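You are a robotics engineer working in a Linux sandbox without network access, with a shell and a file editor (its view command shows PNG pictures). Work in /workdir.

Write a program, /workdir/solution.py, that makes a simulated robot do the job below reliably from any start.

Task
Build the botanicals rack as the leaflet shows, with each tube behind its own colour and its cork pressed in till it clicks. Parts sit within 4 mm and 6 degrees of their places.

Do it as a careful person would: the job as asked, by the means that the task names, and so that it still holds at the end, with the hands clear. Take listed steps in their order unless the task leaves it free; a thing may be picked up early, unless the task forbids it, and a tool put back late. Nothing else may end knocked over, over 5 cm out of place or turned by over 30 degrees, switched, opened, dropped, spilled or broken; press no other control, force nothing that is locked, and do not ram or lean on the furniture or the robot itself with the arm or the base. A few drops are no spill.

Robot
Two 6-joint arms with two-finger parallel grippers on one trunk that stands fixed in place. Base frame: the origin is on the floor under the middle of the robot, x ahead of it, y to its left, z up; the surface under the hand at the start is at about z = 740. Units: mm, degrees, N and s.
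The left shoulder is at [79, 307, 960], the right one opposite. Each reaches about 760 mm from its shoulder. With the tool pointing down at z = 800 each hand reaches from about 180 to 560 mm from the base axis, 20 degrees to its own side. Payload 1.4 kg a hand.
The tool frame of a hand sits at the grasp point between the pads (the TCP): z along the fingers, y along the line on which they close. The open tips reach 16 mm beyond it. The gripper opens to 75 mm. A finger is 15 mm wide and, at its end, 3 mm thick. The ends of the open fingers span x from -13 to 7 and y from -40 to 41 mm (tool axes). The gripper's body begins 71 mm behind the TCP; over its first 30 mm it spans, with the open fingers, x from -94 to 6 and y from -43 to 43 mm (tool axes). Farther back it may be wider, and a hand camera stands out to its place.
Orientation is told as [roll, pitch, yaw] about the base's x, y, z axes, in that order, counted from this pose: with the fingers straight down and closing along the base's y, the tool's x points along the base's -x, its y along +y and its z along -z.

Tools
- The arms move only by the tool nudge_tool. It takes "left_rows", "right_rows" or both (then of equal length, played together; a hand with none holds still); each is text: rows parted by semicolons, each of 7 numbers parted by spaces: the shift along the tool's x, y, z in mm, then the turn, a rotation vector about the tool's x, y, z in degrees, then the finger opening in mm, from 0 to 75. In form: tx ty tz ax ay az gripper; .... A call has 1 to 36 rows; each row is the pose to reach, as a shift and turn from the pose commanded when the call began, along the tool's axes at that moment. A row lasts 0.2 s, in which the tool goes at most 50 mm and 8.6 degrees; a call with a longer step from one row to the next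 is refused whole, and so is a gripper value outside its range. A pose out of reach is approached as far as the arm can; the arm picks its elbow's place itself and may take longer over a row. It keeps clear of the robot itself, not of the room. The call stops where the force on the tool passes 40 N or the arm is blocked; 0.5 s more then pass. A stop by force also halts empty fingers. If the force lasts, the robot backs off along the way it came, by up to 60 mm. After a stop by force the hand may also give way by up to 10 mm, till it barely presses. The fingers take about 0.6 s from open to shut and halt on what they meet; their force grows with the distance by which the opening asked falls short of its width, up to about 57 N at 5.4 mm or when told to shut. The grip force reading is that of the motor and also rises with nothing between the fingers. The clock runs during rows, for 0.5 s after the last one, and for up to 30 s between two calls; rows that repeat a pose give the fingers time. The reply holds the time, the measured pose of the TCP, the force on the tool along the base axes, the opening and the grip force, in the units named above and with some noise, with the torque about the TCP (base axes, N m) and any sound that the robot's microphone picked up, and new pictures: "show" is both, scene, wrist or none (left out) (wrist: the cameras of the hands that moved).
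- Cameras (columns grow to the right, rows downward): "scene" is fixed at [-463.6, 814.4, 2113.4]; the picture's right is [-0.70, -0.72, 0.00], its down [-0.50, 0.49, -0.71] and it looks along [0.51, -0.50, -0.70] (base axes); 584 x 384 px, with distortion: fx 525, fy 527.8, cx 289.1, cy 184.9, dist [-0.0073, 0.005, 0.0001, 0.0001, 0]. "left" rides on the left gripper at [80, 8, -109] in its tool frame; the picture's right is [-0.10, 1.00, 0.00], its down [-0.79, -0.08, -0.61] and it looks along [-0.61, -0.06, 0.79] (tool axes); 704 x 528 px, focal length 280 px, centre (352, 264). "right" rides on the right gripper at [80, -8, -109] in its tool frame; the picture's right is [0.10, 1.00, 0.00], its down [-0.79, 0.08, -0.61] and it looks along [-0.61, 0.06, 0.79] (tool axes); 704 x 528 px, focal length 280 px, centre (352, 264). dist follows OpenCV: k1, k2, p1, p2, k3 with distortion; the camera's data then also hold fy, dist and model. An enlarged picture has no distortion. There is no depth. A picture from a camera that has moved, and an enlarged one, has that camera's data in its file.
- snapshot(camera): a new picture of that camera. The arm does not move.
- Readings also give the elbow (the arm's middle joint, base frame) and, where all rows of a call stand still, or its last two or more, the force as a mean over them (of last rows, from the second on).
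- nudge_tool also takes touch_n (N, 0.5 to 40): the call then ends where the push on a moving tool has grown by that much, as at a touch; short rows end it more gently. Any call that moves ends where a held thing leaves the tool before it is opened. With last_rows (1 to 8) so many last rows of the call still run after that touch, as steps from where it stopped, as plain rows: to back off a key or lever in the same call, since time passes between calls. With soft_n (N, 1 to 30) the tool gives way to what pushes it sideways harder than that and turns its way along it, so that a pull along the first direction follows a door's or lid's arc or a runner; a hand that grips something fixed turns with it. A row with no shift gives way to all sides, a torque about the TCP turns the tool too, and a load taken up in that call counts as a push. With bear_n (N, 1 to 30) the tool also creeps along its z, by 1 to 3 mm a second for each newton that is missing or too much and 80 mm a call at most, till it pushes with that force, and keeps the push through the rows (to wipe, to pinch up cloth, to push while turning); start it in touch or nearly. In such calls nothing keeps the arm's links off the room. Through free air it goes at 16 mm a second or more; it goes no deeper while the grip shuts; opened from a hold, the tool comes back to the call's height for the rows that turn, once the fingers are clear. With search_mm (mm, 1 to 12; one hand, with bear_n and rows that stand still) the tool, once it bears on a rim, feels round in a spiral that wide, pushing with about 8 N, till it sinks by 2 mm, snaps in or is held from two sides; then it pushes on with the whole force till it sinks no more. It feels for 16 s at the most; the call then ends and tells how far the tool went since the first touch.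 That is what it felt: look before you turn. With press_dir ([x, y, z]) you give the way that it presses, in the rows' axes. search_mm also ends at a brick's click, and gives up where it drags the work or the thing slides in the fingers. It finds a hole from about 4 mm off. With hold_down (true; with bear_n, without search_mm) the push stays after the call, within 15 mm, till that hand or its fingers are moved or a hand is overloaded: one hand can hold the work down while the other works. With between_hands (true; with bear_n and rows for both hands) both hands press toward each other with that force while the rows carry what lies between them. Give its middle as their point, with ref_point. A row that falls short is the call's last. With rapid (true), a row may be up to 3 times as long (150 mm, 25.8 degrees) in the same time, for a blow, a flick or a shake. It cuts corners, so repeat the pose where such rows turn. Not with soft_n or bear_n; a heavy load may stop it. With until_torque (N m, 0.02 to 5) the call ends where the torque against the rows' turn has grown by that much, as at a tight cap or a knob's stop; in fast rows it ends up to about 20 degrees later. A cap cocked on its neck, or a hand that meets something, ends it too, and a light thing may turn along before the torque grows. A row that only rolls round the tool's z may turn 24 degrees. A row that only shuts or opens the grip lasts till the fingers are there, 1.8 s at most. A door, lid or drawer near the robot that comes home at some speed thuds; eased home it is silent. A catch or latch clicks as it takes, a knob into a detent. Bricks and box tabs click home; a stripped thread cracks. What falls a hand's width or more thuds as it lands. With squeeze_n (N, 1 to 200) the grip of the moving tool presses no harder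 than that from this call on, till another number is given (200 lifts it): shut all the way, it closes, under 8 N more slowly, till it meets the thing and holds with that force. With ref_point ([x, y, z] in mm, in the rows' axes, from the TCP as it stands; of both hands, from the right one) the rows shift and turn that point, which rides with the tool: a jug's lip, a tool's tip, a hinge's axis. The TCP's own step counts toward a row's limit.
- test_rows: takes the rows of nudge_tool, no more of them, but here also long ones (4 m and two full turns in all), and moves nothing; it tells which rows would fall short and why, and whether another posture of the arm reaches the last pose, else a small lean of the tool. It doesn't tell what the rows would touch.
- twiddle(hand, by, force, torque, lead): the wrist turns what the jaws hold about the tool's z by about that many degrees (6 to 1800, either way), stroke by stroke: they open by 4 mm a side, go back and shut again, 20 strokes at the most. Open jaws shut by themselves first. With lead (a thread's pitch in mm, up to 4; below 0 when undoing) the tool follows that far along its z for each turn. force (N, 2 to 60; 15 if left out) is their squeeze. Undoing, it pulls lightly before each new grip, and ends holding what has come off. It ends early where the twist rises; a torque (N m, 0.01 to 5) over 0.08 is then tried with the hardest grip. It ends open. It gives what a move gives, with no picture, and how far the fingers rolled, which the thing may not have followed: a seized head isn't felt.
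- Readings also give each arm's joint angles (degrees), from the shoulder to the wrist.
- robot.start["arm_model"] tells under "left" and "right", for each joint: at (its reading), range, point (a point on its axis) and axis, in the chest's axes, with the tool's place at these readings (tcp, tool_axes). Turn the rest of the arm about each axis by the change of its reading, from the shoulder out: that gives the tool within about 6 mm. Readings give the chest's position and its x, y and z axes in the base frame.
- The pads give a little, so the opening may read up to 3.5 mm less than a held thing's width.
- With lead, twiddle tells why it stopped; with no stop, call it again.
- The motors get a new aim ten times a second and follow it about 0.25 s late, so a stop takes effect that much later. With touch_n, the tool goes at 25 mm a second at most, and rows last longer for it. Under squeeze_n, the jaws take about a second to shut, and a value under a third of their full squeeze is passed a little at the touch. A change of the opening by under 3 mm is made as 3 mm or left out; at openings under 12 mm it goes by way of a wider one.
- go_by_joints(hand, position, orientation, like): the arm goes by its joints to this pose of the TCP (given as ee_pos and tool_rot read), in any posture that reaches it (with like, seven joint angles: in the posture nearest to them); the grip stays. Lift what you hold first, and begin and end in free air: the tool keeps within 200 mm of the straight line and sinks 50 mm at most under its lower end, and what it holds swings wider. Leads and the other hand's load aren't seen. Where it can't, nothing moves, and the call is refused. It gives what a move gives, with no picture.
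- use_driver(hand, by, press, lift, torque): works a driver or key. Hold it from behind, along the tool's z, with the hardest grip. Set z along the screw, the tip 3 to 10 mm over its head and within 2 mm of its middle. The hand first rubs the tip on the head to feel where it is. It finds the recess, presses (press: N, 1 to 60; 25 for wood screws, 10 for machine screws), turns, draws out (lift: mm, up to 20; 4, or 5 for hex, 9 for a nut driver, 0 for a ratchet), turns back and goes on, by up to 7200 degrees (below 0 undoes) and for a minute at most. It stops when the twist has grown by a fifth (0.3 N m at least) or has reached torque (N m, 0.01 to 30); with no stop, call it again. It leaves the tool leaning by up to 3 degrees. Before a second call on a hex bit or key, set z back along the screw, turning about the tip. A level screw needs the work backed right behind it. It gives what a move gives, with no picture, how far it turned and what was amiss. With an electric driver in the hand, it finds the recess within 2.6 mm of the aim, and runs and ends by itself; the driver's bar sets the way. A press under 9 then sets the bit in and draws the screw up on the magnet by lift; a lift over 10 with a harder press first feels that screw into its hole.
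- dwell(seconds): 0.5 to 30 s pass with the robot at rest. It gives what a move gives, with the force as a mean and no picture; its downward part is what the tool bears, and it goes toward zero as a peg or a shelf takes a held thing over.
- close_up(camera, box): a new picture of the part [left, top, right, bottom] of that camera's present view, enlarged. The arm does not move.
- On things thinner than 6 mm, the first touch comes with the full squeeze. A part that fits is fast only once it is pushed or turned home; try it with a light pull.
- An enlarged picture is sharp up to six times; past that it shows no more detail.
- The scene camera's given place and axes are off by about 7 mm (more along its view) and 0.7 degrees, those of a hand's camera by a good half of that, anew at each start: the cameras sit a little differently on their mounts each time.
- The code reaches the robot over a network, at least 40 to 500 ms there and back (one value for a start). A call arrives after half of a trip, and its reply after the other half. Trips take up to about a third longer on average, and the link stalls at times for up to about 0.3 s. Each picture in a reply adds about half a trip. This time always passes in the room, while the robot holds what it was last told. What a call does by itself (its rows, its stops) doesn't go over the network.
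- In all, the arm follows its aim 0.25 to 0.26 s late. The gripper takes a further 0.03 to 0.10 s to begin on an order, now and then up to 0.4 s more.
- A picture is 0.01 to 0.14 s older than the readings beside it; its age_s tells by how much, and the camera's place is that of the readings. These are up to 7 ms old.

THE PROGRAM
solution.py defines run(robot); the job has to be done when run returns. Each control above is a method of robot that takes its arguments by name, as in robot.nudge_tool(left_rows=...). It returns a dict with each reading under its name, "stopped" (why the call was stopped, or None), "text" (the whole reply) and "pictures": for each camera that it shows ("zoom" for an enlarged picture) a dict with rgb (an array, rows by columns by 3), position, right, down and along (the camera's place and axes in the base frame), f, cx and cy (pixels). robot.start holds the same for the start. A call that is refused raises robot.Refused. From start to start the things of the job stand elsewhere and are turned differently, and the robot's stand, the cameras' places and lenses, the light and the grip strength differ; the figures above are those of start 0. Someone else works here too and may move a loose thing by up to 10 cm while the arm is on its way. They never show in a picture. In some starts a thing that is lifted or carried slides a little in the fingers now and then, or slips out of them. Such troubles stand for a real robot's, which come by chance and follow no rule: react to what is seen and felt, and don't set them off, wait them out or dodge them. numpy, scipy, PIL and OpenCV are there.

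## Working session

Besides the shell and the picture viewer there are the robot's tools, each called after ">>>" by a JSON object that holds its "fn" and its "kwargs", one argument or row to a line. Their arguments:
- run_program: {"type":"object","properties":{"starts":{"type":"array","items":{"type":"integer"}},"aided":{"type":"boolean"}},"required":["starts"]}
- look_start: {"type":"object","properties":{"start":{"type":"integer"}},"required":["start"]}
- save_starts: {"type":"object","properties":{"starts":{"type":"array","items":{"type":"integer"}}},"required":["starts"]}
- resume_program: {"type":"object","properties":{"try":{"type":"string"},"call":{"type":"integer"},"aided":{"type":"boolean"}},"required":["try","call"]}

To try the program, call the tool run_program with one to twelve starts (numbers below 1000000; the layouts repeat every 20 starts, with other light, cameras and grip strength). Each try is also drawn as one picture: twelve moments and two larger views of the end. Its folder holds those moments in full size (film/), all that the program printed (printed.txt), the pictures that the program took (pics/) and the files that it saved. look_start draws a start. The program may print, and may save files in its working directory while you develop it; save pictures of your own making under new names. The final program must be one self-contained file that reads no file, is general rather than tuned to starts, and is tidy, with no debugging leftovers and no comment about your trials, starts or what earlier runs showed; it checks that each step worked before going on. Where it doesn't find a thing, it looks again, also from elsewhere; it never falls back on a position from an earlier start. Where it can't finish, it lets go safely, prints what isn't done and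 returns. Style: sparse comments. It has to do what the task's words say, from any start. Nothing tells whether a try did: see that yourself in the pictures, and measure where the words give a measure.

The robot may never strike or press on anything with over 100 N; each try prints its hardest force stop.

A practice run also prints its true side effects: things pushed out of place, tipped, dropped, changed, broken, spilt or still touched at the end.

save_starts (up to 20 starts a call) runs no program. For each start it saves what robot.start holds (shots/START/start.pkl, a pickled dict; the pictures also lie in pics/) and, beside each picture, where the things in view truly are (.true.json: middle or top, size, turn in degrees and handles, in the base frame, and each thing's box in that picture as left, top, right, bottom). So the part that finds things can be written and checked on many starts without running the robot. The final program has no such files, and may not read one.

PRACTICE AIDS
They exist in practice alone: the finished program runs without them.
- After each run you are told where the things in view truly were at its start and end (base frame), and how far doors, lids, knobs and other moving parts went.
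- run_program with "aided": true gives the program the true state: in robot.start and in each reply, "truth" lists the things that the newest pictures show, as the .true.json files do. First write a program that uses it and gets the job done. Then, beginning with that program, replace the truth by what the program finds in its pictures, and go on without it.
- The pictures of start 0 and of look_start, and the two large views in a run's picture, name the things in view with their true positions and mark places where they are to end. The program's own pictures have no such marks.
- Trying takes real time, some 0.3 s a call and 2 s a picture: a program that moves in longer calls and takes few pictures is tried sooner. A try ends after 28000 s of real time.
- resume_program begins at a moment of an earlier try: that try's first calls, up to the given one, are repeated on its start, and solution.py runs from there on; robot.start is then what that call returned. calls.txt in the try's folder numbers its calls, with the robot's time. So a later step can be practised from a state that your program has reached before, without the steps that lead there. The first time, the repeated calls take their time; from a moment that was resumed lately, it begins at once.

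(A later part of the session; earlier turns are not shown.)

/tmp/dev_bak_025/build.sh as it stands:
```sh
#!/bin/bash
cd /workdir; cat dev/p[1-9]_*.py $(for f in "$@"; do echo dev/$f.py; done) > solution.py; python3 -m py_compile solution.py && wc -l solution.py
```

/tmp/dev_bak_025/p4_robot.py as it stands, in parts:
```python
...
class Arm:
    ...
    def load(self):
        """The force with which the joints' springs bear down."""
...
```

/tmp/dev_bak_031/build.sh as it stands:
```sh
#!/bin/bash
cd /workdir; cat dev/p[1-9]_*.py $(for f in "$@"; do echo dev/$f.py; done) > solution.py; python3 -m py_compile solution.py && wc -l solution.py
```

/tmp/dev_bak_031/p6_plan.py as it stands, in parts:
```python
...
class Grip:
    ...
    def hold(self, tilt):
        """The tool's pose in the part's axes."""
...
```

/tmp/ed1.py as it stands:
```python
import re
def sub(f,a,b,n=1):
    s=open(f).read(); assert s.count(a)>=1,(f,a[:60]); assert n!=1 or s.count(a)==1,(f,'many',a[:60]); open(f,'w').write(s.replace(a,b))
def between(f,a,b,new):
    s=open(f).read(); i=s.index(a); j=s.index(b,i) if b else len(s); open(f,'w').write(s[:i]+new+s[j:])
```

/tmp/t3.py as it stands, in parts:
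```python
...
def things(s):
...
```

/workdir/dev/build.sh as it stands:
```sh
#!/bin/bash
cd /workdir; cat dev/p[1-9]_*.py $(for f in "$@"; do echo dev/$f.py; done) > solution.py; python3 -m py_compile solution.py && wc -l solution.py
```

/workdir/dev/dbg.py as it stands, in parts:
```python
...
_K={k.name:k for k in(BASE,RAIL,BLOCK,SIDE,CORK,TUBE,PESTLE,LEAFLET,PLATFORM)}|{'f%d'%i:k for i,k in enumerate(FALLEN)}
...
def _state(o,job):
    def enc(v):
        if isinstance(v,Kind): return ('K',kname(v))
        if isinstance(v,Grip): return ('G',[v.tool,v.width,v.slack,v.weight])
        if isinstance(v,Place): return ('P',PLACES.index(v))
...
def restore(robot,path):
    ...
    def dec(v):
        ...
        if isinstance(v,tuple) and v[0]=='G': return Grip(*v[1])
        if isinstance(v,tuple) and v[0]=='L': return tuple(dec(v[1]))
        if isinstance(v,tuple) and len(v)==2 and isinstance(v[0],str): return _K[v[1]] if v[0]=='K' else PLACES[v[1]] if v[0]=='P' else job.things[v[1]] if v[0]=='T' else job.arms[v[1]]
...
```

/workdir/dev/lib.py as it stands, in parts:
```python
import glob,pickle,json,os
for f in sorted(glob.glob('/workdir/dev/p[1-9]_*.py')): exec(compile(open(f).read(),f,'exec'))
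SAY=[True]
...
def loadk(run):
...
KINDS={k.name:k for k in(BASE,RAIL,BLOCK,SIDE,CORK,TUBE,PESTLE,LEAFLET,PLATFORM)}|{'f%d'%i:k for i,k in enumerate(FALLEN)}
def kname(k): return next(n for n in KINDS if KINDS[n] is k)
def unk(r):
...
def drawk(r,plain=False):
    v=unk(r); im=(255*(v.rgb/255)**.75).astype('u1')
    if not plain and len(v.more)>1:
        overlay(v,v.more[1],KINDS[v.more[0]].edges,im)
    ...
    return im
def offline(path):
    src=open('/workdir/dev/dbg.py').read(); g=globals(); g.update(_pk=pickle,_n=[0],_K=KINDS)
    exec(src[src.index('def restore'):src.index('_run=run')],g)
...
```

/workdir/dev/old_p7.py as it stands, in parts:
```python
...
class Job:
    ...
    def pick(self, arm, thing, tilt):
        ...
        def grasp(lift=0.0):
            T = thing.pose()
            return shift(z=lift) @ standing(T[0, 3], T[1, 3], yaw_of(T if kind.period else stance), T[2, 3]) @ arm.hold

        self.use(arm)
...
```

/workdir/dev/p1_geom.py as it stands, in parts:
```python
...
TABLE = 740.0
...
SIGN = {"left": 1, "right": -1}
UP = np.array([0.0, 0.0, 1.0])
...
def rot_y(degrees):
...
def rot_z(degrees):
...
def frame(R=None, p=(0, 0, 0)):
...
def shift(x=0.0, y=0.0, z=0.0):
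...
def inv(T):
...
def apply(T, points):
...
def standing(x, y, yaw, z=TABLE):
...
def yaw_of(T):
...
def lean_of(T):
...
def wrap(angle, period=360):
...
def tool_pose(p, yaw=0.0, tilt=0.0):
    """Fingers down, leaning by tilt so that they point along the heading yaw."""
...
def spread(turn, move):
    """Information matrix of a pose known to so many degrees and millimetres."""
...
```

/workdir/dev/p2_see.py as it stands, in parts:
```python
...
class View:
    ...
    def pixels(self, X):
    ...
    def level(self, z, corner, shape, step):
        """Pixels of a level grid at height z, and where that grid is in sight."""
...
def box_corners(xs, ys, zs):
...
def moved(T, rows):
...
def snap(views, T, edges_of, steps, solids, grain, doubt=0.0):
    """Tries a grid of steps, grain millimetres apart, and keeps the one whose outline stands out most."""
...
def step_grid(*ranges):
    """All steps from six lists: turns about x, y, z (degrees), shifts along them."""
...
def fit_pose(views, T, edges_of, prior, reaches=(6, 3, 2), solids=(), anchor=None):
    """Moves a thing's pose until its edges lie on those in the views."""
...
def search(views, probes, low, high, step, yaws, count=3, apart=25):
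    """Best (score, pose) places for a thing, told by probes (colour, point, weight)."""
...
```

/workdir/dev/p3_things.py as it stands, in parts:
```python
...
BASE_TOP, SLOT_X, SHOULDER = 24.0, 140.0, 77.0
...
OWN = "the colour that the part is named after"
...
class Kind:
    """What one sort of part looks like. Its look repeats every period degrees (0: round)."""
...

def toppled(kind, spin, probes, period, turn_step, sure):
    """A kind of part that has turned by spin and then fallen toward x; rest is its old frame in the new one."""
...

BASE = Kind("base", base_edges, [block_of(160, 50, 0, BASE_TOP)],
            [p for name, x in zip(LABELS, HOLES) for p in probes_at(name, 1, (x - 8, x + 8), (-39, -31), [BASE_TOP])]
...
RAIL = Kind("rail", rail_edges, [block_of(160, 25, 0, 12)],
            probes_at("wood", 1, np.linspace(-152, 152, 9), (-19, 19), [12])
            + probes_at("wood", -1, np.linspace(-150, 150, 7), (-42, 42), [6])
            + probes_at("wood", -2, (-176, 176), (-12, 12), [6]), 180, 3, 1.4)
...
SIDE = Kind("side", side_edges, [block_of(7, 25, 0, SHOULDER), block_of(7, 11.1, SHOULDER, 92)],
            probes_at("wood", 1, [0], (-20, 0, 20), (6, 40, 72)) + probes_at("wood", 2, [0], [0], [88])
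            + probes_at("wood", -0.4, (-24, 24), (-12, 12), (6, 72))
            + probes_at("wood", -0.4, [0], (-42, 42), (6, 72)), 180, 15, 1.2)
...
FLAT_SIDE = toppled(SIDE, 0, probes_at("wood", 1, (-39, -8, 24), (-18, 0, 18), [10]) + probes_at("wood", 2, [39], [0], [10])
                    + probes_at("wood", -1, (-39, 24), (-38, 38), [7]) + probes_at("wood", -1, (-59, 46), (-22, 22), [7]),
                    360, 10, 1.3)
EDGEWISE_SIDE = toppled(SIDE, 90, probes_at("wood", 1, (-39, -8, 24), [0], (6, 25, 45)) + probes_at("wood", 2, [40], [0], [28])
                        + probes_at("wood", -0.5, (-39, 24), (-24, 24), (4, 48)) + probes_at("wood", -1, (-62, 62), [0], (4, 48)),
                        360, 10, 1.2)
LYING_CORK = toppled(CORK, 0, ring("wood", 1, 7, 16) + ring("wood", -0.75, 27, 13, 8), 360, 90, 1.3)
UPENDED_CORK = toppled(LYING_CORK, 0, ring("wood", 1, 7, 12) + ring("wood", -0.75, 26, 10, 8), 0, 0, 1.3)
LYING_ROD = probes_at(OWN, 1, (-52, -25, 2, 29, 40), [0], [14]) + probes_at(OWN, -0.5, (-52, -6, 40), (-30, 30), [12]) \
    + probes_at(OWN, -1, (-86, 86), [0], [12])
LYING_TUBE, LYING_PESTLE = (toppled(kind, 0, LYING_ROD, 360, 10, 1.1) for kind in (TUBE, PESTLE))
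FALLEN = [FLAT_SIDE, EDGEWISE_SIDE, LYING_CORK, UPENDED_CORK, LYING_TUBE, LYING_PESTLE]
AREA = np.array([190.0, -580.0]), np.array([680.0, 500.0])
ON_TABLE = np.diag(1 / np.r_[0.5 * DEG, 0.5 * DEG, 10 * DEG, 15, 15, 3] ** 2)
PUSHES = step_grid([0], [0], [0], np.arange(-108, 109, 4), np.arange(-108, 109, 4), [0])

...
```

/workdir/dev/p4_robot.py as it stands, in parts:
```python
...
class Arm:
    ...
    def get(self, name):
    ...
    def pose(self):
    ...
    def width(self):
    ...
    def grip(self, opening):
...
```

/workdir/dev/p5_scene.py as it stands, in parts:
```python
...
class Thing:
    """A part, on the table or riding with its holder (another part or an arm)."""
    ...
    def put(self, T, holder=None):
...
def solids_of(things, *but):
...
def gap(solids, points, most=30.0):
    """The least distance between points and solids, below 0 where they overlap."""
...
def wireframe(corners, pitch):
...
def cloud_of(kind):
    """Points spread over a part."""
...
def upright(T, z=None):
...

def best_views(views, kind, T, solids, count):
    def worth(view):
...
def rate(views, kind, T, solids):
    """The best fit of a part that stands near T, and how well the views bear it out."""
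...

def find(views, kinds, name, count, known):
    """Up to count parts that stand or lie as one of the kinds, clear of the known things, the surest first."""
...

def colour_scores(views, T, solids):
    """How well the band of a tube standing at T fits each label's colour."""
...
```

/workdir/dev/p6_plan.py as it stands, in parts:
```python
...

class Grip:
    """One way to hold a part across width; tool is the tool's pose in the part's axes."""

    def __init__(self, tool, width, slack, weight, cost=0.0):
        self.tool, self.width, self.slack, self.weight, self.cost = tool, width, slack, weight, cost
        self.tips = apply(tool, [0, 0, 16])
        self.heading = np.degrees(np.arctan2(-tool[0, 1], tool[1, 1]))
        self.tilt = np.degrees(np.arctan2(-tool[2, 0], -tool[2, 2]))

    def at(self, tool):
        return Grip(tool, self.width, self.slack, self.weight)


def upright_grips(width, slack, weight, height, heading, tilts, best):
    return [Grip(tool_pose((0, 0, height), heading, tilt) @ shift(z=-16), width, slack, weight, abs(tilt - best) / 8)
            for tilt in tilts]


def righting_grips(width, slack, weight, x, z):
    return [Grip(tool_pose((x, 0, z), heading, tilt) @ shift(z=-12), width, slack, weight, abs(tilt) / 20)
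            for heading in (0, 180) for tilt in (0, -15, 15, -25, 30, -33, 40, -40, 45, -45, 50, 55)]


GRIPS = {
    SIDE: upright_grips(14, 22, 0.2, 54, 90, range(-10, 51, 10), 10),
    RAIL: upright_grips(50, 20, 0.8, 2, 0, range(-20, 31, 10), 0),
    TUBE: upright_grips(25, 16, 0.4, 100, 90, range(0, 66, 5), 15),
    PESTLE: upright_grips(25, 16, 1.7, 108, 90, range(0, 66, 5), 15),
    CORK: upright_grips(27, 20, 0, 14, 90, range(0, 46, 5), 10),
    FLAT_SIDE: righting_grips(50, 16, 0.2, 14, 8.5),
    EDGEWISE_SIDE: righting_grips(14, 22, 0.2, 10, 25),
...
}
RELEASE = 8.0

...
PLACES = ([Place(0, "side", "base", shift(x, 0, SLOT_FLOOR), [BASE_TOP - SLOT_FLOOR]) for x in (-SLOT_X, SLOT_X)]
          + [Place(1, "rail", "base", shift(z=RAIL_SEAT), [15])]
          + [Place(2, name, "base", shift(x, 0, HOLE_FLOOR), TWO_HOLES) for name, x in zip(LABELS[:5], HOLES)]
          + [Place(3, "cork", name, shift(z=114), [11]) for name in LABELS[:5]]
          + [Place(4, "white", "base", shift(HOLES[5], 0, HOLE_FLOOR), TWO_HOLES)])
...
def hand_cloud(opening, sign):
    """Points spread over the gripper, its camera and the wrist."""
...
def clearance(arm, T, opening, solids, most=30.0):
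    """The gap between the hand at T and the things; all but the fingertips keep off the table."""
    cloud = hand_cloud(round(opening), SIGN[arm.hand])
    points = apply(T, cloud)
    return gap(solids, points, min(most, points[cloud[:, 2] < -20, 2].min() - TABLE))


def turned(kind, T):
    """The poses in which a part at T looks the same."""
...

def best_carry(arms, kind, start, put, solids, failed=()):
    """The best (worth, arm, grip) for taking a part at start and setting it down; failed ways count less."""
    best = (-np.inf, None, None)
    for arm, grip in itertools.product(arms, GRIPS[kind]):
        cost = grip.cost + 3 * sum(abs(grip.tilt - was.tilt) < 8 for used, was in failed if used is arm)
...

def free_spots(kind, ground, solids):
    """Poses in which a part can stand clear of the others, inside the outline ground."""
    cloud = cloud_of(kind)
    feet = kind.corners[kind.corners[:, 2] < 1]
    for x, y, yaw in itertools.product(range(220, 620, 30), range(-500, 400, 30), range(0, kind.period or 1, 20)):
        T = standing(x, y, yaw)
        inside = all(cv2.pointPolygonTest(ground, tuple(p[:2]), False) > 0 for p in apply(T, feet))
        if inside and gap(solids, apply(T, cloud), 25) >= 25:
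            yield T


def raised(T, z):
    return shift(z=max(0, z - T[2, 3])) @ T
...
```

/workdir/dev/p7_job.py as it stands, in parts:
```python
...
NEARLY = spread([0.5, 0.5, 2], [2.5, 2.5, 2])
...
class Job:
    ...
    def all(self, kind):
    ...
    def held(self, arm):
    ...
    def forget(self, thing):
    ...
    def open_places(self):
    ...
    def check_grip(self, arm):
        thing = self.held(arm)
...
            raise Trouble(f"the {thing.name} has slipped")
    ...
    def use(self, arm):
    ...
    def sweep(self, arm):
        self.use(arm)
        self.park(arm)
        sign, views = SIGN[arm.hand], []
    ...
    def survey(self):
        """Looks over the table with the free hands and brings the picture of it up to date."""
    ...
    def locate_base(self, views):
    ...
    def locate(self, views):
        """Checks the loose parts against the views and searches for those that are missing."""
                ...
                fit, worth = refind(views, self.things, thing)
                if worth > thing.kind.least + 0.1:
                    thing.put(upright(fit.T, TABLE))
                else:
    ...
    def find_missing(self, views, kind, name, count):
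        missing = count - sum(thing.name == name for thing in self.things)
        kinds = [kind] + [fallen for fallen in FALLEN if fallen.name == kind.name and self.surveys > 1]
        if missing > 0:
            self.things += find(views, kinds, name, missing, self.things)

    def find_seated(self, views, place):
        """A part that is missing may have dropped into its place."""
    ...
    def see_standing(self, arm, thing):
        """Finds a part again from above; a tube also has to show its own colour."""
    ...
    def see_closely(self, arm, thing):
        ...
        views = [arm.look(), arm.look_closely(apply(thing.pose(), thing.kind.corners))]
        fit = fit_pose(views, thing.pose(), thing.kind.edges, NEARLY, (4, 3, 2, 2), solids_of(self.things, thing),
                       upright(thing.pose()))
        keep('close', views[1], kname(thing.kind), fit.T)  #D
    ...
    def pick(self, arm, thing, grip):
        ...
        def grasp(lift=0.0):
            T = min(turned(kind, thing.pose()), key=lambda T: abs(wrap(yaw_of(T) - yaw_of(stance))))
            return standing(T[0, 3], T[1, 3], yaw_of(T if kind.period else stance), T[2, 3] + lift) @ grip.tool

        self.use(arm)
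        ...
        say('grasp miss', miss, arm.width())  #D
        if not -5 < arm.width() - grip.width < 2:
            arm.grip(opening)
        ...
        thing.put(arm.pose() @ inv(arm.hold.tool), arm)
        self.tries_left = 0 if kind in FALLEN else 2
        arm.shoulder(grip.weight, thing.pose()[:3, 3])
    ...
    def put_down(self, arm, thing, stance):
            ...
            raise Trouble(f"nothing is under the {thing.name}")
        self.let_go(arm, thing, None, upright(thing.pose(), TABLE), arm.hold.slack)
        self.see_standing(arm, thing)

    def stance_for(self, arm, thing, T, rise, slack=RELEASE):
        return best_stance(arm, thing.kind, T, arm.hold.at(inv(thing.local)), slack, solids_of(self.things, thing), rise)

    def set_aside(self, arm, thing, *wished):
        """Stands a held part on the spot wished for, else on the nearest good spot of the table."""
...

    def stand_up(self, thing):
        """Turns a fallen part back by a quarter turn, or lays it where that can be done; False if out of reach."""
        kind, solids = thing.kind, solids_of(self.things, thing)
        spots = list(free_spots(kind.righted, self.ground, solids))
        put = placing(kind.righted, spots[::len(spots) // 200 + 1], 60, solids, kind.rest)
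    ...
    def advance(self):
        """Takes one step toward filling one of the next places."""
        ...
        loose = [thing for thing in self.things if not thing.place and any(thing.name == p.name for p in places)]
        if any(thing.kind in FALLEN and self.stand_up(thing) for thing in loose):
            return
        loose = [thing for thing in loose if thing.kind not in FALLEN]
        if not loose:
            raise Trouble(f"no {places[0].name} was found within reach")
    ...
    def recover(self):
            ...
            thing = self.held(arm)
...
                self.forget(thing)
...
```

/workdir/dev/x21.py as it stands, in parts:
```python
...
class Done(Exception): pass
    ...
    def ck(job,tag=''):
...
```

```bash
cd /workdir; cat > /tmp/e92.py <<'EOF'
exec(open('/tmp/ed1.py').read())
P3,P4,P5,P6,P7=['/workdir/dev/'+n for n in('p3_things.py','p4_robot.py','p5_scene.py','p6_plan.py','p7_job.py')]
sub(P3,'''PUSHES = ''','''AROUND = step_grid([0], [0], range(-24, 25, 8), range(-16, 17, 4), range(-16, 17, 4), [0])
PUSHES = ''')
sub(P5,'''def best_views(''','''def level(T):
    """Takes out a lean that is too small to be real."""
    return T if lean_of(T) > 3 else upright(T)


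def at_rest(T):
    return upright(T, TABLE) if lean_of(T) <= 3 and T[2, 3] < TABLE + 9 else T


def best_views(''')
between(P5,'def find(views','def colour_scores','''def rate_propped(views, kind, T, solids):
    """Rates a part near T that leans or lies on something else."""
    views, fits, length = best_views(views, kind, T, solids, 3), [], np.ptp(kind.corners[:, 0])
    rolls = range(-40, 41, 20) if kind in (FLAT_SIDE, EDGEWISE_SIDE, RAIL) else [0]
    pitches = np.degrees(np.arctan(np.arange(-40, 41, 20) / length)) if length > 50 else [0]
    leans = [shift(*-apply(lean, kind.corners.mean(0))[:2], -apply(lean, kind.corners)[:, 2].min()) @ lean
             for lean in step_grid(rolls, pitches, [0], [0], [0], [0])]
    for lean in leans + [shift(z=12), shift(z=BASE_TOP)]:
        start = snap(views, T @ lean, kind.edges, inv(lean) @ AROUND @ lean, solids, 4)
        prior = spread([10 if len(rolls) > 1 else 0.5, 10 if len(pitches) > 1 else 0.5, 10], 10)
        fits.append(fit_pose(views, start, kind.edges, prior, (7, 5, 3, 3), solids))
    return rate(views, kind, max(fits, key=lambda fit: fit.good).T, solids)


def without(view, solids):
    """A view in which the solids are left out."""
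    view = copy.copy(view)
    view.free = view.free.copy()
    for T, low, high, _ in solids:
        X = apply(inv(view.cam) @ T, wireframe(box_corners(*zip(np.subtract(low, 2), np.add(high, 2))), 40))
        if (X[:, 2] > 20).any():
            cv2.fillConvexPoly(view.free, cv2.convexHull(np.int32(view.pixels(X[X[:, 2] > 20]))), 0)
    return view


def find(views, kind, name, count, known, lost):
    """Up to count parts of a kind, clear of the known things, the surest first; lost ones may lie anyhow."""
    solids, ranked, found = solids_of(known), [], []
    bare = [without(view, solids) for view in views] if lost else views
    for kind in [kind] + [fallen for fallen in FALLEN if lost and fallen.name == kind.name]:
        probes = [(name if colour is OWN else colour, *more) for colour, *more in kind.probes]
        spots = search(bare, probes, *AREA, 4, kind.yaws, count + 8 + len(known) // 2, kind.apart)
        spots = [(score, T) for score, T in spots if score > 0.25 and gap(solids, apply(T, cloud_of(kind))) > -9]
        turns = range(0, 360, 45 if kind is LYING_CORK else 180 if kind in FALLEN and kind.period else 360)
        for index, (score, T) in enumerate(spots[:count + 2]):
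            rated = [rate(views, kind, T @ frame(rot_z(turn)), solids) for turn in turns]
            if lost and index < count and max(worth for _, worth in rated) < 0.75:
                rated += [rate_propped(views, kind, T @ frame(rot_z(turn)), solids) for turn in turns]
            fit, worth = max(rated, key=lambda pair: pair[1] - 0.08 * (rated.index(pair) >= len(turns)))
            if score + worth > kind.sure:
                ranked.append((worth + score * (0.3 if lost else 1), Thing(kind, at_rest(fit.T), name)))
            say('  find', name, kname(kind), float(score), worth, fit.T[:3, 3], yaw_of(fit.T), lean_of(fit.T))  #D
    for _, thing in sorted(ranked, key=lambda pair: -pair[0]):
        if len(found) < count and gap(solids + solids_of(found), apply(thing.pose(), cloud_of(thing.kind))) > -4:
            found.append(thing)
    return found


''')
between(P7,'''        kinds = [kind] + [fallen''','''    def find_seated''','''        if missing > 0:
            self.things += find(views, kind, name, missing, self.things, self.surveys > 1 and kind in GRIPS)

''')
sub(P7,'''                    thing.put(upright(fit.T, TABLE))''','''                    thing.put(at_rest(fit.T))''')
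sub(P7,'''                       upright(thing.pose()))''','''                       level(thing.pose()))''')
sub(P7,'''            T = min(turned(kind, thing.pose()), key=lambda T: abs(wrap(yaw_of(T) - yaw_of(stance))))
            return standing(T[0, 3], T[1, 3], yaw_of(T if kind.period else stance), T[2, 3] + lift) @ grip.tool
''','''            T = level(thing.pose())
            turn = yaw_of(inv(T) @ stance)
            return T @ frame(rot_z(turn - wrap(turn, kind.period) if kind.period else turn), lift * UP) @ grip.tool
''')
sub(P6,'''def righting_grips(width, slack, weight, x, z):
    return [Grip(tool_pose((x, 0, z), heading, tilt) @ shift(z=-12), width, slack, weight, abs(tilt) / 20)
            for heading in (0, 180) for tilt in (0, -15, 15, -25, 30, -33, 40, -40, 45, -45, 50, 55)]
''','''def righting_grips(width, slack, weight, xs, z):
    return [Grip(tool_pose((x, 0, z), heading, tilt) @ shift(z=-12), width, slack, weight, abs(tilt) / 20 + 3 * (x != xs[0]))
            for x in xs for heading in (0, 180)
            for tilt in ((0, -15, 15, -25, 30, -33, 40, -40, 45, -45, 50, 55) if x == xs[0] else (0, 15, -15))]
''')
between(P6,'    FLAT_SIDE: righting','RELEASE = 8.0','''    FLAT_SIDE: righting_grips(50, 16, 0.2, (14, -12, -36), 8.5),
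    EDGEWISE_SIDE: righting_grips(14, 22, 0.2, (10, -12, -36), 25) + righting_grips(14, 22, 0.2, (10, -12, -36), 40),
    LYING_CORK: righting_grips(27, 20, 0, [5], 12.5),
    UPENDED_CORK: righting_grips(19.6, 20, 0, [0], 22.5),
    LYING_TUBE: righting_grips(25, 16, 0.4, (30, 0, -35), 11),
    LYING_PESTLE: righting_grips(24.4, 16, 1.7, (20, 0, -25), 11),
}
''')
sub(P6,'''    """The gap between the hand at T and the things; all but the fingertips keep off the table."""
    cloud = hand_cloud(round(opening), SIGN[arm.hand])
    points = apply(T, cloud)
    return gap(solids, points, min(most, points[cloud[:, 2] < -20, 2].min() - TABLE))
''','''    """The gap between the hand at T and the things; only the fingertips may come close to the table."""
    cloud = hand_cloud(round(opening), SIGN[arm.hand])
    points = apply(T, cloud)
    if points[:, 2].min() < TABLE - 1.5:
        return 0.0
    return gap(solids, points, min(most, points[cloud[:, 2] < -20, 2].min() - TABLE))
''')
EOF
python3 /tmp/e92.py; cat > /tmp/t93.py <<'EOF'
import sys,time; exec(open('/workdir/dev/lib.py').read())
K=[r for r in loadk(sys.argv[1]) if r[0]=='survey']; ims=[]
for k in map(int,sys.argv[3].split(',')):
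    job=offline(sys.argv[2]); views=[unk(r) for r in K[12*k:12*k+12]]; t0=time.time()
    for a in job.arms:
        if job.held(a): job.forget(job.held(a))
    job.surveys=2; _s=say
    def say(*a):
        if 'find' in a[0] and 'refind' not in a[0]: _s(*a)
    old=list(job.things); job.locate_base(views); job.locate(views); say=_s
    for th in job.things:
        if th not in old:
            solids=solids_of(job.things,th); w,a,g=best_carry(job.arms,th.kind,th.pose(),lambda a,g:18,solids)
            print(k,th.name,kname(th.kind),apply(th.pose(),[0,0,th.kind.height/2]),'lean %.0f'%lean_of(th.pose()),'take',w,g and (g.tips,g.tilt),'t %.0f'%(time.time()-t0))
EOF
python3 /tmp/t93.py 032_start104 runs/032_start104/ck117.pkl 0,1,6
```

```text
  find side side 0.51 0.41 [291.85  23.75 740.8 ] 7.58 0.16
  find side side 0.37 0.41 [284.15  40.59 739.97] 18.79 0.15
  find side side 0.37 0.45 [307.13   1.06 740.22] 42.93 0.01
  find side f0 0.38 0.67 [306.38  46.99 765.49] -75.38 46.39
  find side f0 0.37 0.63 [ 268.76 -266.23  741.04] 92.28 0.06
  find side f0 0.35 0.52 [275.47 -29.75 740.13] 64.05 0.06
  find side f1 0.61 0.85 [289.38  21.18 742.01] -78.21 41.09
  find side f1 0.49 0.42 [294.26  42.   740.07] 91.63 0.03
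  find side f1 0.43 0.50 [312.32   2.33 740.06] -53.65 0.11
0 side f1 [305.37  24.96 760.85] lean 41 take -inf None t 29
  find side side 0.34 0.50 [314.76  26.46 739.34] 28.15 0.13
  find side side 0.34 0.42 [302.49  43.51 739.47] 155.17 0.17
  find side f0 0.37 0.72 [ 268.31 -265.4   740.67] 92.48 0.10
  find side f0 0.36 0.47 [299.7   24.68 740.3 ] 69.16 0.01
  find side f0 0.36 0.46 [289.69 -16.74 740.57] -138.24 0.02
  find side f1 0.65 0.83 [290.24  23.26 744.11] -77.51 39.85
  find side f1 0.52 0.56 [295.89  30.13 740.22] -77.57 0.11
  find side f1 0.44 0.54 [314.8    8.67 741.1 ] -52.56 0.18
1 side f1 [305.9   26.61 763.31] lean 40 take -inf None t 26
  find side side 0.38 0.48 [246.41 -39.2  740.29] 151.07 0.09
  find side side 0.30 0.32 [275.77  60.79 739.85] 132.07 0.15
  find side side 0.27 0.48 [257.52 -46.34 739.91] 156.81 0.14
  find side f0 0.65 0.75 [287.64  20.1  738.81] -68.07 0.15
  find side f0 0.43 0.39 [267.44  21.94 739.94] -105.30 0.01
  find side f0 0.37 0.83 [ 268.17 -262.81  739.92] 96.02 0.03
  find side f1 0.49 0.56 [270.71  14.83 735.07] -63.76 40.65
  find side f1 0.41 0.41 [279.57  19.98 740.21] 150.73 0.08
  find side f1 0.35 0.41 [253.58  27.06 739.77] 93.48 0.03
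6 side f0 [287.64  20.1  747.  ] lean 0 take 20.605304445047828 (array([-36. ,   0. ,   4.5]), np.float64(-0.0)) t 27
```

```bash
cd /workdir; cat > /tmp/t94.py <<'EOF'
import sys,time; exec(open('/workdir/dev/lib.py').read()); SAY[0]=False
K=[r for r in loadk('032_start104') if r[0]=='survey']
job=offline('runs/032_start104/ck117.pkl'); views=[unk(r) for r in K[:12]]
for a in job.arms:
    if job.held(a): job.forget(job.held(a))
job.surveys=2; job.locate_base(views); job.locate(views); th=job.things[-1]; solids=solids_of(job.things,th)
pickle.dump(K[:12]+K[-12:],open('/tmp/fall104.pkl','wb'))
for kind in FALLEN[:2]:
    T=min((T@inv(kind.rest) for T in turned(SIDE,th.pose()@th.kind.rest)),key=lean_of); print(kname(kind),lean_of(T))
    for arm in job.arms:
        for g in GRIPS[kind]:
            tool=T@g.tool; bearing=np.degrees(np.arctan2(*(tool[:3,3]-arm.chain.points[0])[1::-1])); askew=abs(wrap(yaw_of(tool)+180-bearing))
            room=min(arm.room(tool),arm.room(shift(z=60)@tool))
            if room>0 and askew<130: print('  ',arm.hand,g.tips.round(),round(g.heading),round(g.tilt),'askew %.0f room %.0f clear %.1f low %.1f'%(askew,room,gap(solids,apply(tool,hand_cloud(round(g.width+g.slack),SIGN[arm.hand]))),apply(tool,hand_cloud(round(g.width+g.slack),SIGN[arm.hand]))[:,2].min()-740)) if abs(g.tilt) in (0,) or abs(g.tilt)>39 and abs(g.tilt)<41 else 0
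EOF
python3 /tmp/t94.py
```

```text
f0 48.945255694025825
   left [14.  0.  4.] 0 0 askew 28 room 13 clear -7.2 low -6.0
   left [-12.   0.   4.] 0 0 askew 29 room 14 clear -7.8 low -6.6
   left [-36.   0.   4.] 0 0 askew 32 room 14 clear -11.8 low -7.2
   right [14.  0.  4.] 180 0 askew 49 room 23 clear -19.6 low -5.7
   right [-12.   0.   4.] 180 0 askew 47 room 22 clear -23.6 low -6.3
   right [-36.   0.   4.] 180 0 askew 44 room 22 clear -25.1 low -6.9
f1 41.08650141335944
   left [13.  0. 22.] 0 40 askew 1 room 9 clear -10.5 low 3.5
   left [-12.   0.  21.] 0 0 askew 32 room 3 clear -7.3 low 5.6
   left [-36.   0.  21.] 0 0 askew 34 room 6 clear -7.0 low 5.0
   left [13.  0. 37.] 0 40 askew 3 room 9 clear -9.2 low 14.8
   left [-36.   0.  36.] 0 0 askew 35 room 2 clear -6.6 low 16.3
   right [ 7.  0. 22.] 180 40 askew 23 room 1 clear -10.6 low 3.7
```

```bash
cd /workdir; cat > /tmp/e93.py <<'EOF'
exec(open('/tmp/ed1.py').read())
P3,P4,P5,P6,P7=['/workdir/dev/'+n for n in('p3_things.py','p4_robot.py','p5_scene.py','p6_plan.py','p7_job.py')]
between(P3,'def toppled(','BASE = Kind','''def posed(kind, rest, probes=(), period=360, turn_step=10, sure=1.1):
    """A kind of part that is not upright; rest is its old frame in the new one."""
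    corners = [apply(rest, box_corners(*zip(low, high))) for low, high, _ in kind.solids]
    fallen = Kind(kind.name, lambda eye: moved(rest, kind.edges(apply(inv(rest), eye))),
                  [(points.min(0), points.max(0), not period) for points in corners], probes, period, turn_step, sure)
    fallen.righted, fallen.rest = kind, rest
    return fallen


def toppled(kind, spin, *looks):
    """A kind of part that has turned by spin and then fallen toward x."""
    rest = frame(np.round(rot_y(90) @ rot_z(spin)))
    return posed(kind, shift(-kind.height / 2, 0, -apply(rest, kind.corners)[:, 2].min()) @ rest, *looks)


''')
sub(P3,'toppled(kind, 0, LYING_ROD, 360, 10, 1.1)','toppled(kind, 0, LYING_ROD)')
between(P5,'def level(T):','def at_rest','')
sub(P5,'''def at_rest(T):
''','''def at_rest(T):
    """Sets a pose level on the table, unless it clearly is not."""
''')
sub(P7,'''                       level(thing.pose()))''','''                       frame(at_rest(thing.pose())[:3, :3], thing.pose()[:3, 3]))''')
sub(P7,'''        fit = fit_pose(views, thing.pose(), thing.kind.edges, NEARLY, (4, 3, 2, 2), solids_of(self.things, thing),
                       frame(at_rest(thing.pose())[:3, :3], thing.pose()[:3, 3]))''','''        T = thing.pose()
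        fit = fit_pose(views, T, thing.kind.edges, NEARLY, (4, 3, 2, 2), solids_of(self.things, thing),
                       T if lean_of(T) > 3 else upright(T))''')
between(P7,'''            T = level(thing.pose())''','''        self.use(arm)
        arm.opening = opening''','''            T = min(turned(kind, thing.pose()), key=lambda T: abs(wrap(yaw_of(T) - yaw_of(stance))))
            x, y, z = apply(T, grip.tips)
            return standing(x, y, yaw_of(T if kind.period else stance), z + lift) @ shift(*-grip.tips) @ grip.tool

''')
between(P6,'class Grip:','def upright_grips','''class Grip:
    """One way to hold a part across width, give or take play; tool is the tool's pose in the part's axes."""

    def __init__(self, tool, width, slack, weight, cost=0.0, play=3.5):
        self.tool, self.width, self.slack, self.weight, self.cost, self.play = tool, width, slack, weight, cost, play
        self.tips = apply(tool, [0, 0, 16])
        self.heading = np.degrees(np.arctan2(-tool[0, 1], tool[1, 1]))
        self.tilt = np.degrees(np.arctan2(-tool[2, 0], -tool[2, 2]))

    def at(self, tool):
        return Grip(tool, self.width, self.slack, self.weight, self.cost, self.play)

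    def holds(self, reading):
        return abs(reading + 1.5 - self.width) < self.play


''')
sub(P6,'''GRIPS = {''','''def loose_grips(kind):
    """Level grips on a part that leans, which may turn between the pads as they shut."""
    size, grips = np.ptp(kind.righted.corners, axis=0), []
    for x, heading, tilt in itertools.product((0, -18, 18, -36, 26), (0, 180), (0, 15, -15, 30)):
        section = apply(kind.rest, box_corners([x], (-size[1] / 2, size[1] / 2), (0, size[2])))
        (x, y, z), width = section.mean(0), np.ptp(section[:, 1])
        low = min(section[section[:, 1].argmin(), 2], section[section[:, 1].argmax(), 2], z)
        for height, cost in ((low, 0), (z, 4)):
            grips.append(Grip(tool_pose((x, y, max(height - 5, 4.5)), heading, tilt) @ shift(z=-16), width, 16,
                              GRIPS[kind.righted][0].weight, cost + abs(tilt) / 20 + abs(x) / 12, max(width - 10, 3.5)))
    return grips


GRIPS = {''')
sub(P6,'''def best_carry(arms, kind, start, put, solids, failed=()):''','''def best_carry(arms, kind, start, put, solids, failed=()):''')
sub(P6,'itertools.product(arms, GRIPS[kind])','itertools.product(arms, GRIPS.get(kind) or loose_grips(kind))')
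sub(P6,'''righting_grips(14, 22, 0.2, (10, -12, -36), 25) + righting_grips(14, 22, 0.2, (10, -12, -36), 40)''','righting_grips(14, 22, 0.2, (10, -12, -36), 32)')
sub(P6,'''    if points[:, 2].min() < TABLE - 1.5:
        return 0.0
''','')
sub(P6,'only the fingertips may come close to the table','all but the fingertips keep off the table')
between(P6,'def free_spots','def raised','''def free_spots(kind, ground, solids):
    """Poses in which a part can stand well clear of the others, inside the outline ground."""
    cloud, spots = cloud_of(kind), []
    for x, y, yaw in itertools.product(range(220, 620, 30), range(-500, 400, 30), range(0, kind.period or 1, 20)):
        T = standing(x, y, yaw)
        if all(cv2.pointPolygonTest(ground, tuple(p[:2]), False) > 0 for p in apply(T, kind.corners)):
            spots.append((gap(solids, apply(T, cloud), 28), T))
    least = max([clear for clear, _ in spots] + [9]) - 3
    return [T for clear, T in spots if clear >= least]


''')
sub(P7,'if thing and not -5 < arm.width() - arm.hold.width < 2:','if thing and not arm.hold.holds(arm.width()):')
sub(P7,'if not -5 < arm.width() - grip.width < 2:','if not grip.holds(arm.width()):')
sub(P7,'if thing and arm.width() < arm.hold.width - 5:','if thing and not arm.hold.holds(min(arm.width(), arm.hold.width)):')
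sub(P7,'spots = list(free_spots(kind.righted, self.ground, solids))','spots = free_spots(kind.righted, self.ground, solids)')
sub(P7,'''    def stand_up(self, thing):''','''    def draw_out(self, thing):
        """Lays a part that leans on something on the bare table; False if it is out of reach."""
        T, solids = upright(thing.pose() @ shift(z=thing.kind.height / 2), TABLE), solids_of(self.things, thing)
        kind = posed(thing.kind, inv(T) @ thing.pose())
        worth, arm, grip = best_carry(self.arms, kind, T, lambda arm, grip: 18, solids)
        if arm is None:
            return False
        say('DRAW', thing.name, kname(thing.kind), arm.hand, grip.tips, grip.heading, grip.tilt, grip.width, worth)  #D
        thing.kind, thing.local = kind, T
        self.pick(arm, thing, grip)
        self.set_aside(arm, thing)
        return True

    def stand_up(self, thing):''')
sub(P7,'''        if any(thing.kind in FALLEN and self.stand_up(thing) for thing in loose):
            return
        loose = [thing for thing in loose if thing.kind not in FALLEN]
''','''        leaning = [thing for thing in loose if not thing.holder and lean_of(thing.pose()) > 8]
        lying = [thing for thing in loose if thing.kind.righted and thing not in leaning]
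        if any(map(self.draw_out, leaning)) or any(map(self.stand_up, lying)):
            return
        loose = [thing for thing in loose if thing not in leaning + lying]
''')
sub(P7,'self.tries_left = 0 if kind in FALLEN else 2','self.tries_left = 0 if kind.righted else 2')
sub(P7,'''arm.hold.slack)
        self.see_standing(arm, thing)
''','''arm.hold.slack)
        if thing.kind in GRIPS:
            self.see_standing(arm, thing)
        else:
            self.survey()
''')
sub(P7,'''                if worth > thing.kind.least + 0.1:''','''                if worth > thing.kind.least + 0.1 and not thing.kind.righted:''')
for f,n in(('/workdir/dev/dbg.py','_K'),('/workdir/dev/lib.py','KINDS')): sub(f,f'return next(n for n in {n} if {n}[n] is k)',f'return next((n for n in {n} if {n}[n] is k),"posed")')
sub('/workdir/dev/dbg.py',"return ('K',kname(v))","return ('K',kname(v)) if kname(v)!='posed' else ('R',[kname(v.righted),v.rest])")
sub('/workdir/dev/dbg.py',"        if isinstance(v,tuple) and v[0]=='L'","        if isinstance(v,tuple) and v[0]=='R': return posed(_K[v[1][0]],v[1][1])\n        if isinstance(v,tuple) and v[0]=='L'")
sub('/workdir/dev/lib.py',"if not plain and len(v.more)>1:","if not plain and len(v.more)>1 and v.more[0] in KINDS:")
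EOF
python3 /tmp/e93.py; dev/build.sh dbg x21; cat > /tmp/t94.py <<'EOF'
import sys,time; exec(open('/workdir/dev/lib.py').read()); SAY[0]=False
K=pickle.load(open('/tmp/fall104.pkl','rb'))
for k in (0,12):
    job=offline('runs/032_start104/ck117.pkl'); views=[unk(r) for r in K[k:k+12]]; SAY[0]=False
    for a in job.arms:
        if job.held(a): job.forget(job.held(a))
    job.surveys=2; job.locate_base(views); job.locate(views); SAY[0]=True
    job.pick=lambda *a:None; job.set_aside=lambda *a:None
    job.advance()
EOF
python3 /tmp/t94.py
```

```text
2207 solution.py
DRAW side f1 right [-35.99  -0.     4.5 ] 180.00 -0.00 43.40 20.84
RELAY side right 180.00 15.00 19.84 [280. 100.] -120.00
```

```bash
cd /workdir; cat > /tmp/e94.py <<'EOF'
exec(open('/tmp/ed1.py').read())
P7='/workdir/dev/p7_job.py'
between(P7,'        troubles, unsure, fewest =','    def finish','''        idle, unsure, fewest = 0, True, len(PLACES)
        while (self.open_places() or self.unpressed) and idle < 22:
            ck(self, unsure)  #D
            try:
                if unsure:
                    self.recover()
                    unsure = False
                else:
                    self.advance()
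            except Trouble as trouble:
                print("Trouble:", trouble)
                say('TROUBLE', trouble)  #D
                unsure = True
            self.unpressed = [cork for cork in self.unpressed if cork.place and cork in self.things]
            idle = 0 if len(self.open_places()) < fewest else idle + 1
            fewest = min(fewest, len(self.open_places()))

''')
EOF
python3 /tmp/e94.py; dev/build.sh dbg x21; cat > dev/f.sh <<'EOF'
#!/bin/bash
grep "DRAW\|RIGHT\|RELAY\|PLAN\|TROUBLE\|grasp\|  stand\|  close\|OPEN\|  held\|CRASH\|Error" /workdir/runs/$1/log.txt | cut -c1-110 | sed -n "${2:-1,40}p"
EOF
chmod +x dev/f.sh
```

```text
2207 solution.py
```

>>> {"fn": "resume_program", "kwargs": {
  "try": "026_start104",
  "call": 117,
  "aided": true
}}

```text
start 104: the program ran to its end; ended at 296 s after 46 calls; force stops 0; side effects: none; picture: runs/033_start104/film.png
truly, at the start (base frame, mm): slate rack base middle [413.0, -100.0, 752.0], turned -70.0 degrees; rack side middle [350.0, 120.0, 786.0], turned -131.0 degrees; rack side middle [267.0, 159.0, 786.0], turned -104.0 degrees; holed rail middle [259.0, -154.0, 746.0], turned -89.0 degrees; juniper tube middle [453.0, -392.0, 807.0], turned -83.0 degrees; coriander tube middle [387.0, -345.0, 807.0], turned -83.0 degrees; pink pepper tube middle [460.0, -446.0, 807.0], turned -83.0 degrees; lemon peel tube middle [401.0, -454.0, 807.0], turned -83.0 degrees; cardamom tube middle [394.0, -399.0, 807.0], turned -83.0 degrees; pestle middle [446.0, -337.0, 813.0], turned -83.0 degrees; cork middle [525.0, 171.0, 753.0], turned -64.0 degrees; cork middle [332.0, 186.0, 753.0], turned -61.0 degrees; cork middle [381.0, 281.0, 753.0], turned -88.0 degrees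; cork middle [432.0, 207.0, 753.0], turned -101.0 degrees; cork middle [480.0, 277.0, 753.0], turned 9.0 degrees; filling block middle [424.0, -396.0, 758.0], turned -83.0 degrees
truly, at the end (base frame, mm): slate rack base middle [413.0, -100.0, 752.0], turned -70.0 degrees; rack side middle [365.0, 31.0, 796.0], turned -71.0 degrees; rack side middle [460.0, -232.0, 796.0], turned 110.0 degrees; holed rail middle [259.0, -154.0, 746.0], turned -89.0 degrees; juniper tube middle [453.0, -392.0, 807.0], turned -83.0 degrees; coriander tube middle [387.0, -345.0, 807.0], turned -83.0 degrees; pink pepper tube middle [460.0, -446.0, 807.0], turned -83.0 degrees; lemon peel tube middle [401.0, -454.0, 807.0], turned -83.0 degrees; cardamom tube middle [394.0, -399.0, 807.0], turned -83.0 degrees; pestle middle [446.0, -337.0, 813.0], turned -83.0 degrees; cork middle [525.0, 171.0, 753.0], turned -64.0 degrees; cork middle [332.0, 186.0, 753.0], turned -61.0 degrees; cork middle [381.0, 281.0, 753.0], turned -88.0 degrees; cork middle [432.0, 207.0, 753.0], turned -101.0 degrees; cork middle [480.0, 277.0, 753.0], turned 9.0 degrees; filling block middle [424.0, -396.0, 758.0], turned -83.0 degrees
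/workdir/runs/032_start104/ck117.pkl
```

>>> {"fn": "resume_program", "kwargs": {
  "try": "026_start111",
  "call": 228,
  "aided": true
}}

```text
start 111: the program ran to its end; ended at 657 s after 141 calls; force stops 0; side effects: none; picture: runs/034_start111/film.png
truly, at the start (base frame, mm): slate rack base middle [460.0, -34.0, 752.0], turned -81.0 degrees; rack side middle [324.0, 231.0, 786.0], turned -63.0 degrees; rack side middle [331.0, 283.0, 786.0], turned -94.0 degrees; holed rail middle [317.0, 7.0, 746.0], turned 87.0 degrees; juniper tube middle [435.0, -358.0, 807.0], turned -98.0 degrees; coriander tube middle [383.0, -295.0, 807.0], turned -98.0 degrees; pink pepper tube middle [427.0, -412.0, 807.0], turned -98.0 degrees; lemon peel tube middle [368.0, -404.0, 807.0], turned -98.0 degrees; cardamom tube middle [375.0, -350.0, 807.0], turned -98.0 degrees; pestle middle [442.0, -303.0, 813.0], turned -98.0 degrees; cork middle [583.0, 146.0, 753.0], turned 92.0 degrees; cork middle [606.0, 240.0, 753.0], turned -51.0 degrees; cork middle [394.0, 248.0, 753.0], turned -93.0 degrees; cork middle [474.0, 183.0, 753.0], turned -41.0 degrees; cork middle [442.0, 290.0, 753.0], turned -171.0 degrees; filling block middle [405.0, -354.0, 758.0], turned -98.0 degrees
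truly, at the end (base frame, mm): slate rack base middle [460.0, -34.0, 752.0], turned -81.0 degrees; rack side middle [521.0, -381.0, 786.0], turned -180.0 degrees; rack side middle [437.0, 105.0, 796.0], turned -81.0 degrees; holed rail middle [317.0, 7.0, 746.0], turned 87.0 degrees; juniper tube middle [435.0, -358.0, 807.0], turned -98.0 degrees; coriander tube middle [383.0, -295.0, 807.0], turned -98.0 degrees; pink pepper tube middle [427.0, -412.0, 807.0], turned -98.0 degrees; lemon peel tube middle [368.0, -404.0, 807.0], turned -98.0 degrees; cardamom tube middle [375.0, -350.0, 807.0], turned -98.0 degrees; pestle middle [442.0, -303.0, 813.0], turned -98.0 degrees; cork middle [583.0, 146.0, 753.0], turned 92.0 degrees; cork middle [606.0, 240.0, 753.0], turned -51.0 degrees; cork middle [387.0, 164.0, 753.0], turned -23.0 degrees; cork middle [474.0, 183.0, 753.0], turned -41.0 degrees; cork middle [447.0, 291.0, 753.0], turned -171.0 degrees; filling block middle [405.0, -354.0, 758.0], turned -98.0 degrees
/workdir/runs/026_start111/ck228.pkl
```

```bash
cd /workdir; dev/f.sh 033_start104 1,6; sed -n 1,6p runs/033_start104/log.txt | cut -c1-150; echo; dev/f.sh 034_start111; grep "TRUE rack side\|TRUE cork\|find " runs/034_start111/log.txt | grep -v refind | head -30 | cut -c1-90
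```

```text
  held 0.88 90 1 [-0.2 0.1 0.2 -0.2 -0.9 -0.1]
  held 0.87 179 2 [-0.2 0.0 0.2 -0.1 -0.8 -0.1]
  held 0.85 267 3 [-0.2 0.1 0.1 -0.1 -0.8 -0.1]
OPEN side [0.3 0.3] [-0.3 -0.4 -0.0]
CK 117 True t 211.60 cpu 0.77
travel right [340.0 -430.0 1000.0]
   TRUE slate rack base [413.0 -100.0 752.0] -70.00 [740.0, 764.0]
   TRUE rack side [365.0 31.0 796.0] -71.00 [750.0, 842.0]
   TRUE rack side [331.0 -431.0 977.0] 64.00 [931.0, 1023.0]
   TRUE holed rail [259.0 -154.0 746.0] -89.00 [740.0, 752.0]

RELAY side left -0.00 -0.00 20.01 [370.0 250.0] -80.00
  stand side 0.97 104 [-0.0 -0.1 -0.2 0.1 -0.6 -0.1]
  close side 0.90 208 [0.0 0.4 -0.0 0.3 0.6 0.2]
grasp miss [0.6 -0.1 1.1] 48.80
  held 0.89 83 1 [-0.0 0.6 0.3 -0.7 -0.2 -0.3]
OPEN side [0.0 0.0] [-0.4 0.2 0.0]
  stand side 0.92 104 [-0.0 -0.1 0.0 0.2 -0.4 -0.5]
RIGHT side 0 left -0.00 -25.00 21.84
  stand side 0.96 73 [-0.0 0.1 0.0 -0.4 -1.1 1.5]
  close side 0.95 146 [-0.1 0.4 -0.1 0.1 0.4 -0.1]
grasp miss [0.0 -0.5 0.4] 49.00
  held 0.72 60 1 [0.1 -2.3 -0.2 2.3 -0.1 -0.8]
OPEN side [0.6 -0.6] [0.5 0.3 -1.1]
  stand side 0.78 91 [0.1 0.2 0.4 -1.6 0.0 -1.2]
PLAN side left 10.00 23.32
  stand side 0.85 111 [0.0 -0.1 0.5 -1.0 1.7 -0.2]
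  close side 0.87 204 [-0.3 -0.1 -1.0 0.8 -1.9 1.7]
grasp miss [-0.5 -1.0 -3.6] 13.20
  held 0.95 73 1 [0.2 0.3 0.0 -0.2 0.2 1.1]
  held 0.95 147 2 [0.3 0.2 0.0 -0.2 0.2 1.2]
  held 0.94 221 3 [0.3 0.2 0.1 -0.1 0.2 1.2]
OPEN side [-0.0 0.1] [-1.2 0.7 -0.3]
   TRUE rack side [521.0 -381.0 786.0] -180.00 [740.0, 832.0]
   TRUE rack side [399.0 252.0 747.0] -10.00 [740.0, 754.0]
   TRUE cork [583.0 146.0 753.0] 92.00 [740.0, 766.0]
   TRUE cork [606.0 240.0 753.0] -51.00 [740.0, 766.0]
   TRUE cork [387.0 164.0 753.0] -23.00 [740.0, 766.0]
   TRUE cork [474.0 183.0 753.0] -41.00 [740.0, 766.0]
   TRUE cork [447.0 291.0 753.0] -171.00 [740.0, 766.0]
  find side side 0.30 0.87 [519.9 -378.9 739.6] 2.16 0.31
  find side f0 0.71 0.96 [397.7 256.8 740.1] -8.34 0.28
  find side f0 0.51 0.73 [383.2 260.0 737.8] 171.39 0.24
  find side f0 0.46 0.43 [224.4 417.3 739.7] 47.67 0.06
  find side f1 0.42 0.55 [204.9 357.0 740.0] -175.49 0.06
  find side f1 0.42 0.40 [395.8 264.2 738.4] -4.46 0.03
  find side f1 0.39 0.42 [205.3 378.9 738.7] -179.49 0.04
  find cork cork 0.82 0.98 [385.2 166.0 739.5] 0.00 0.04
  find cork cork 0.49 0.95 [474.5 187.1 739.6] -0.00 0.04
  find cork cork 0.47 0.51 [194.5 -436.0 739.4] 0.00 0.04
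  find cork f2 0.83 0.57 [385.3 165.8 739.5] -83.84 0.02
  find cork f2 0.53 0.75 [187.2 -464.0 740.1] 88.99 0.01
  find cork f2 0.50 0.74 [584.8 149.6 739.4] -8.75 0.01
  find cork f3 0.78 0.63 [389.4 165.6 740.3] -0.00 0.00
  find cork f3 0.50 0.56 [191.2 -452.0 739.7] 0.00 0.01
  find cork f3 0.49 0.57 [477.0 185.6 740.2] 0.00 0.01
   TRUE rack side [396.0 253.0 783.0] 171.00 [775.0, 790.0]
   TRUE rack side [395.0 253.0 799.0] 172.00 [791.0, 807.0]
   TRUE rack side [371.0 246.0 781.0] -51.00 [774.0, 789.0]
   TRUE rack side [372.0 245.0 759.0] -50.00 [751.0, 766.0]
   TRUE rack side [371.0 246.0 756.0] -57.00 [748.0, 764.0]
   TRUE rack side [371.0 246.0 753.0] -56.00 [746.0, 761.0]
   TRUE rack side [372.0 245.0 751.0] -51.00 [744.0, 759.0]
```

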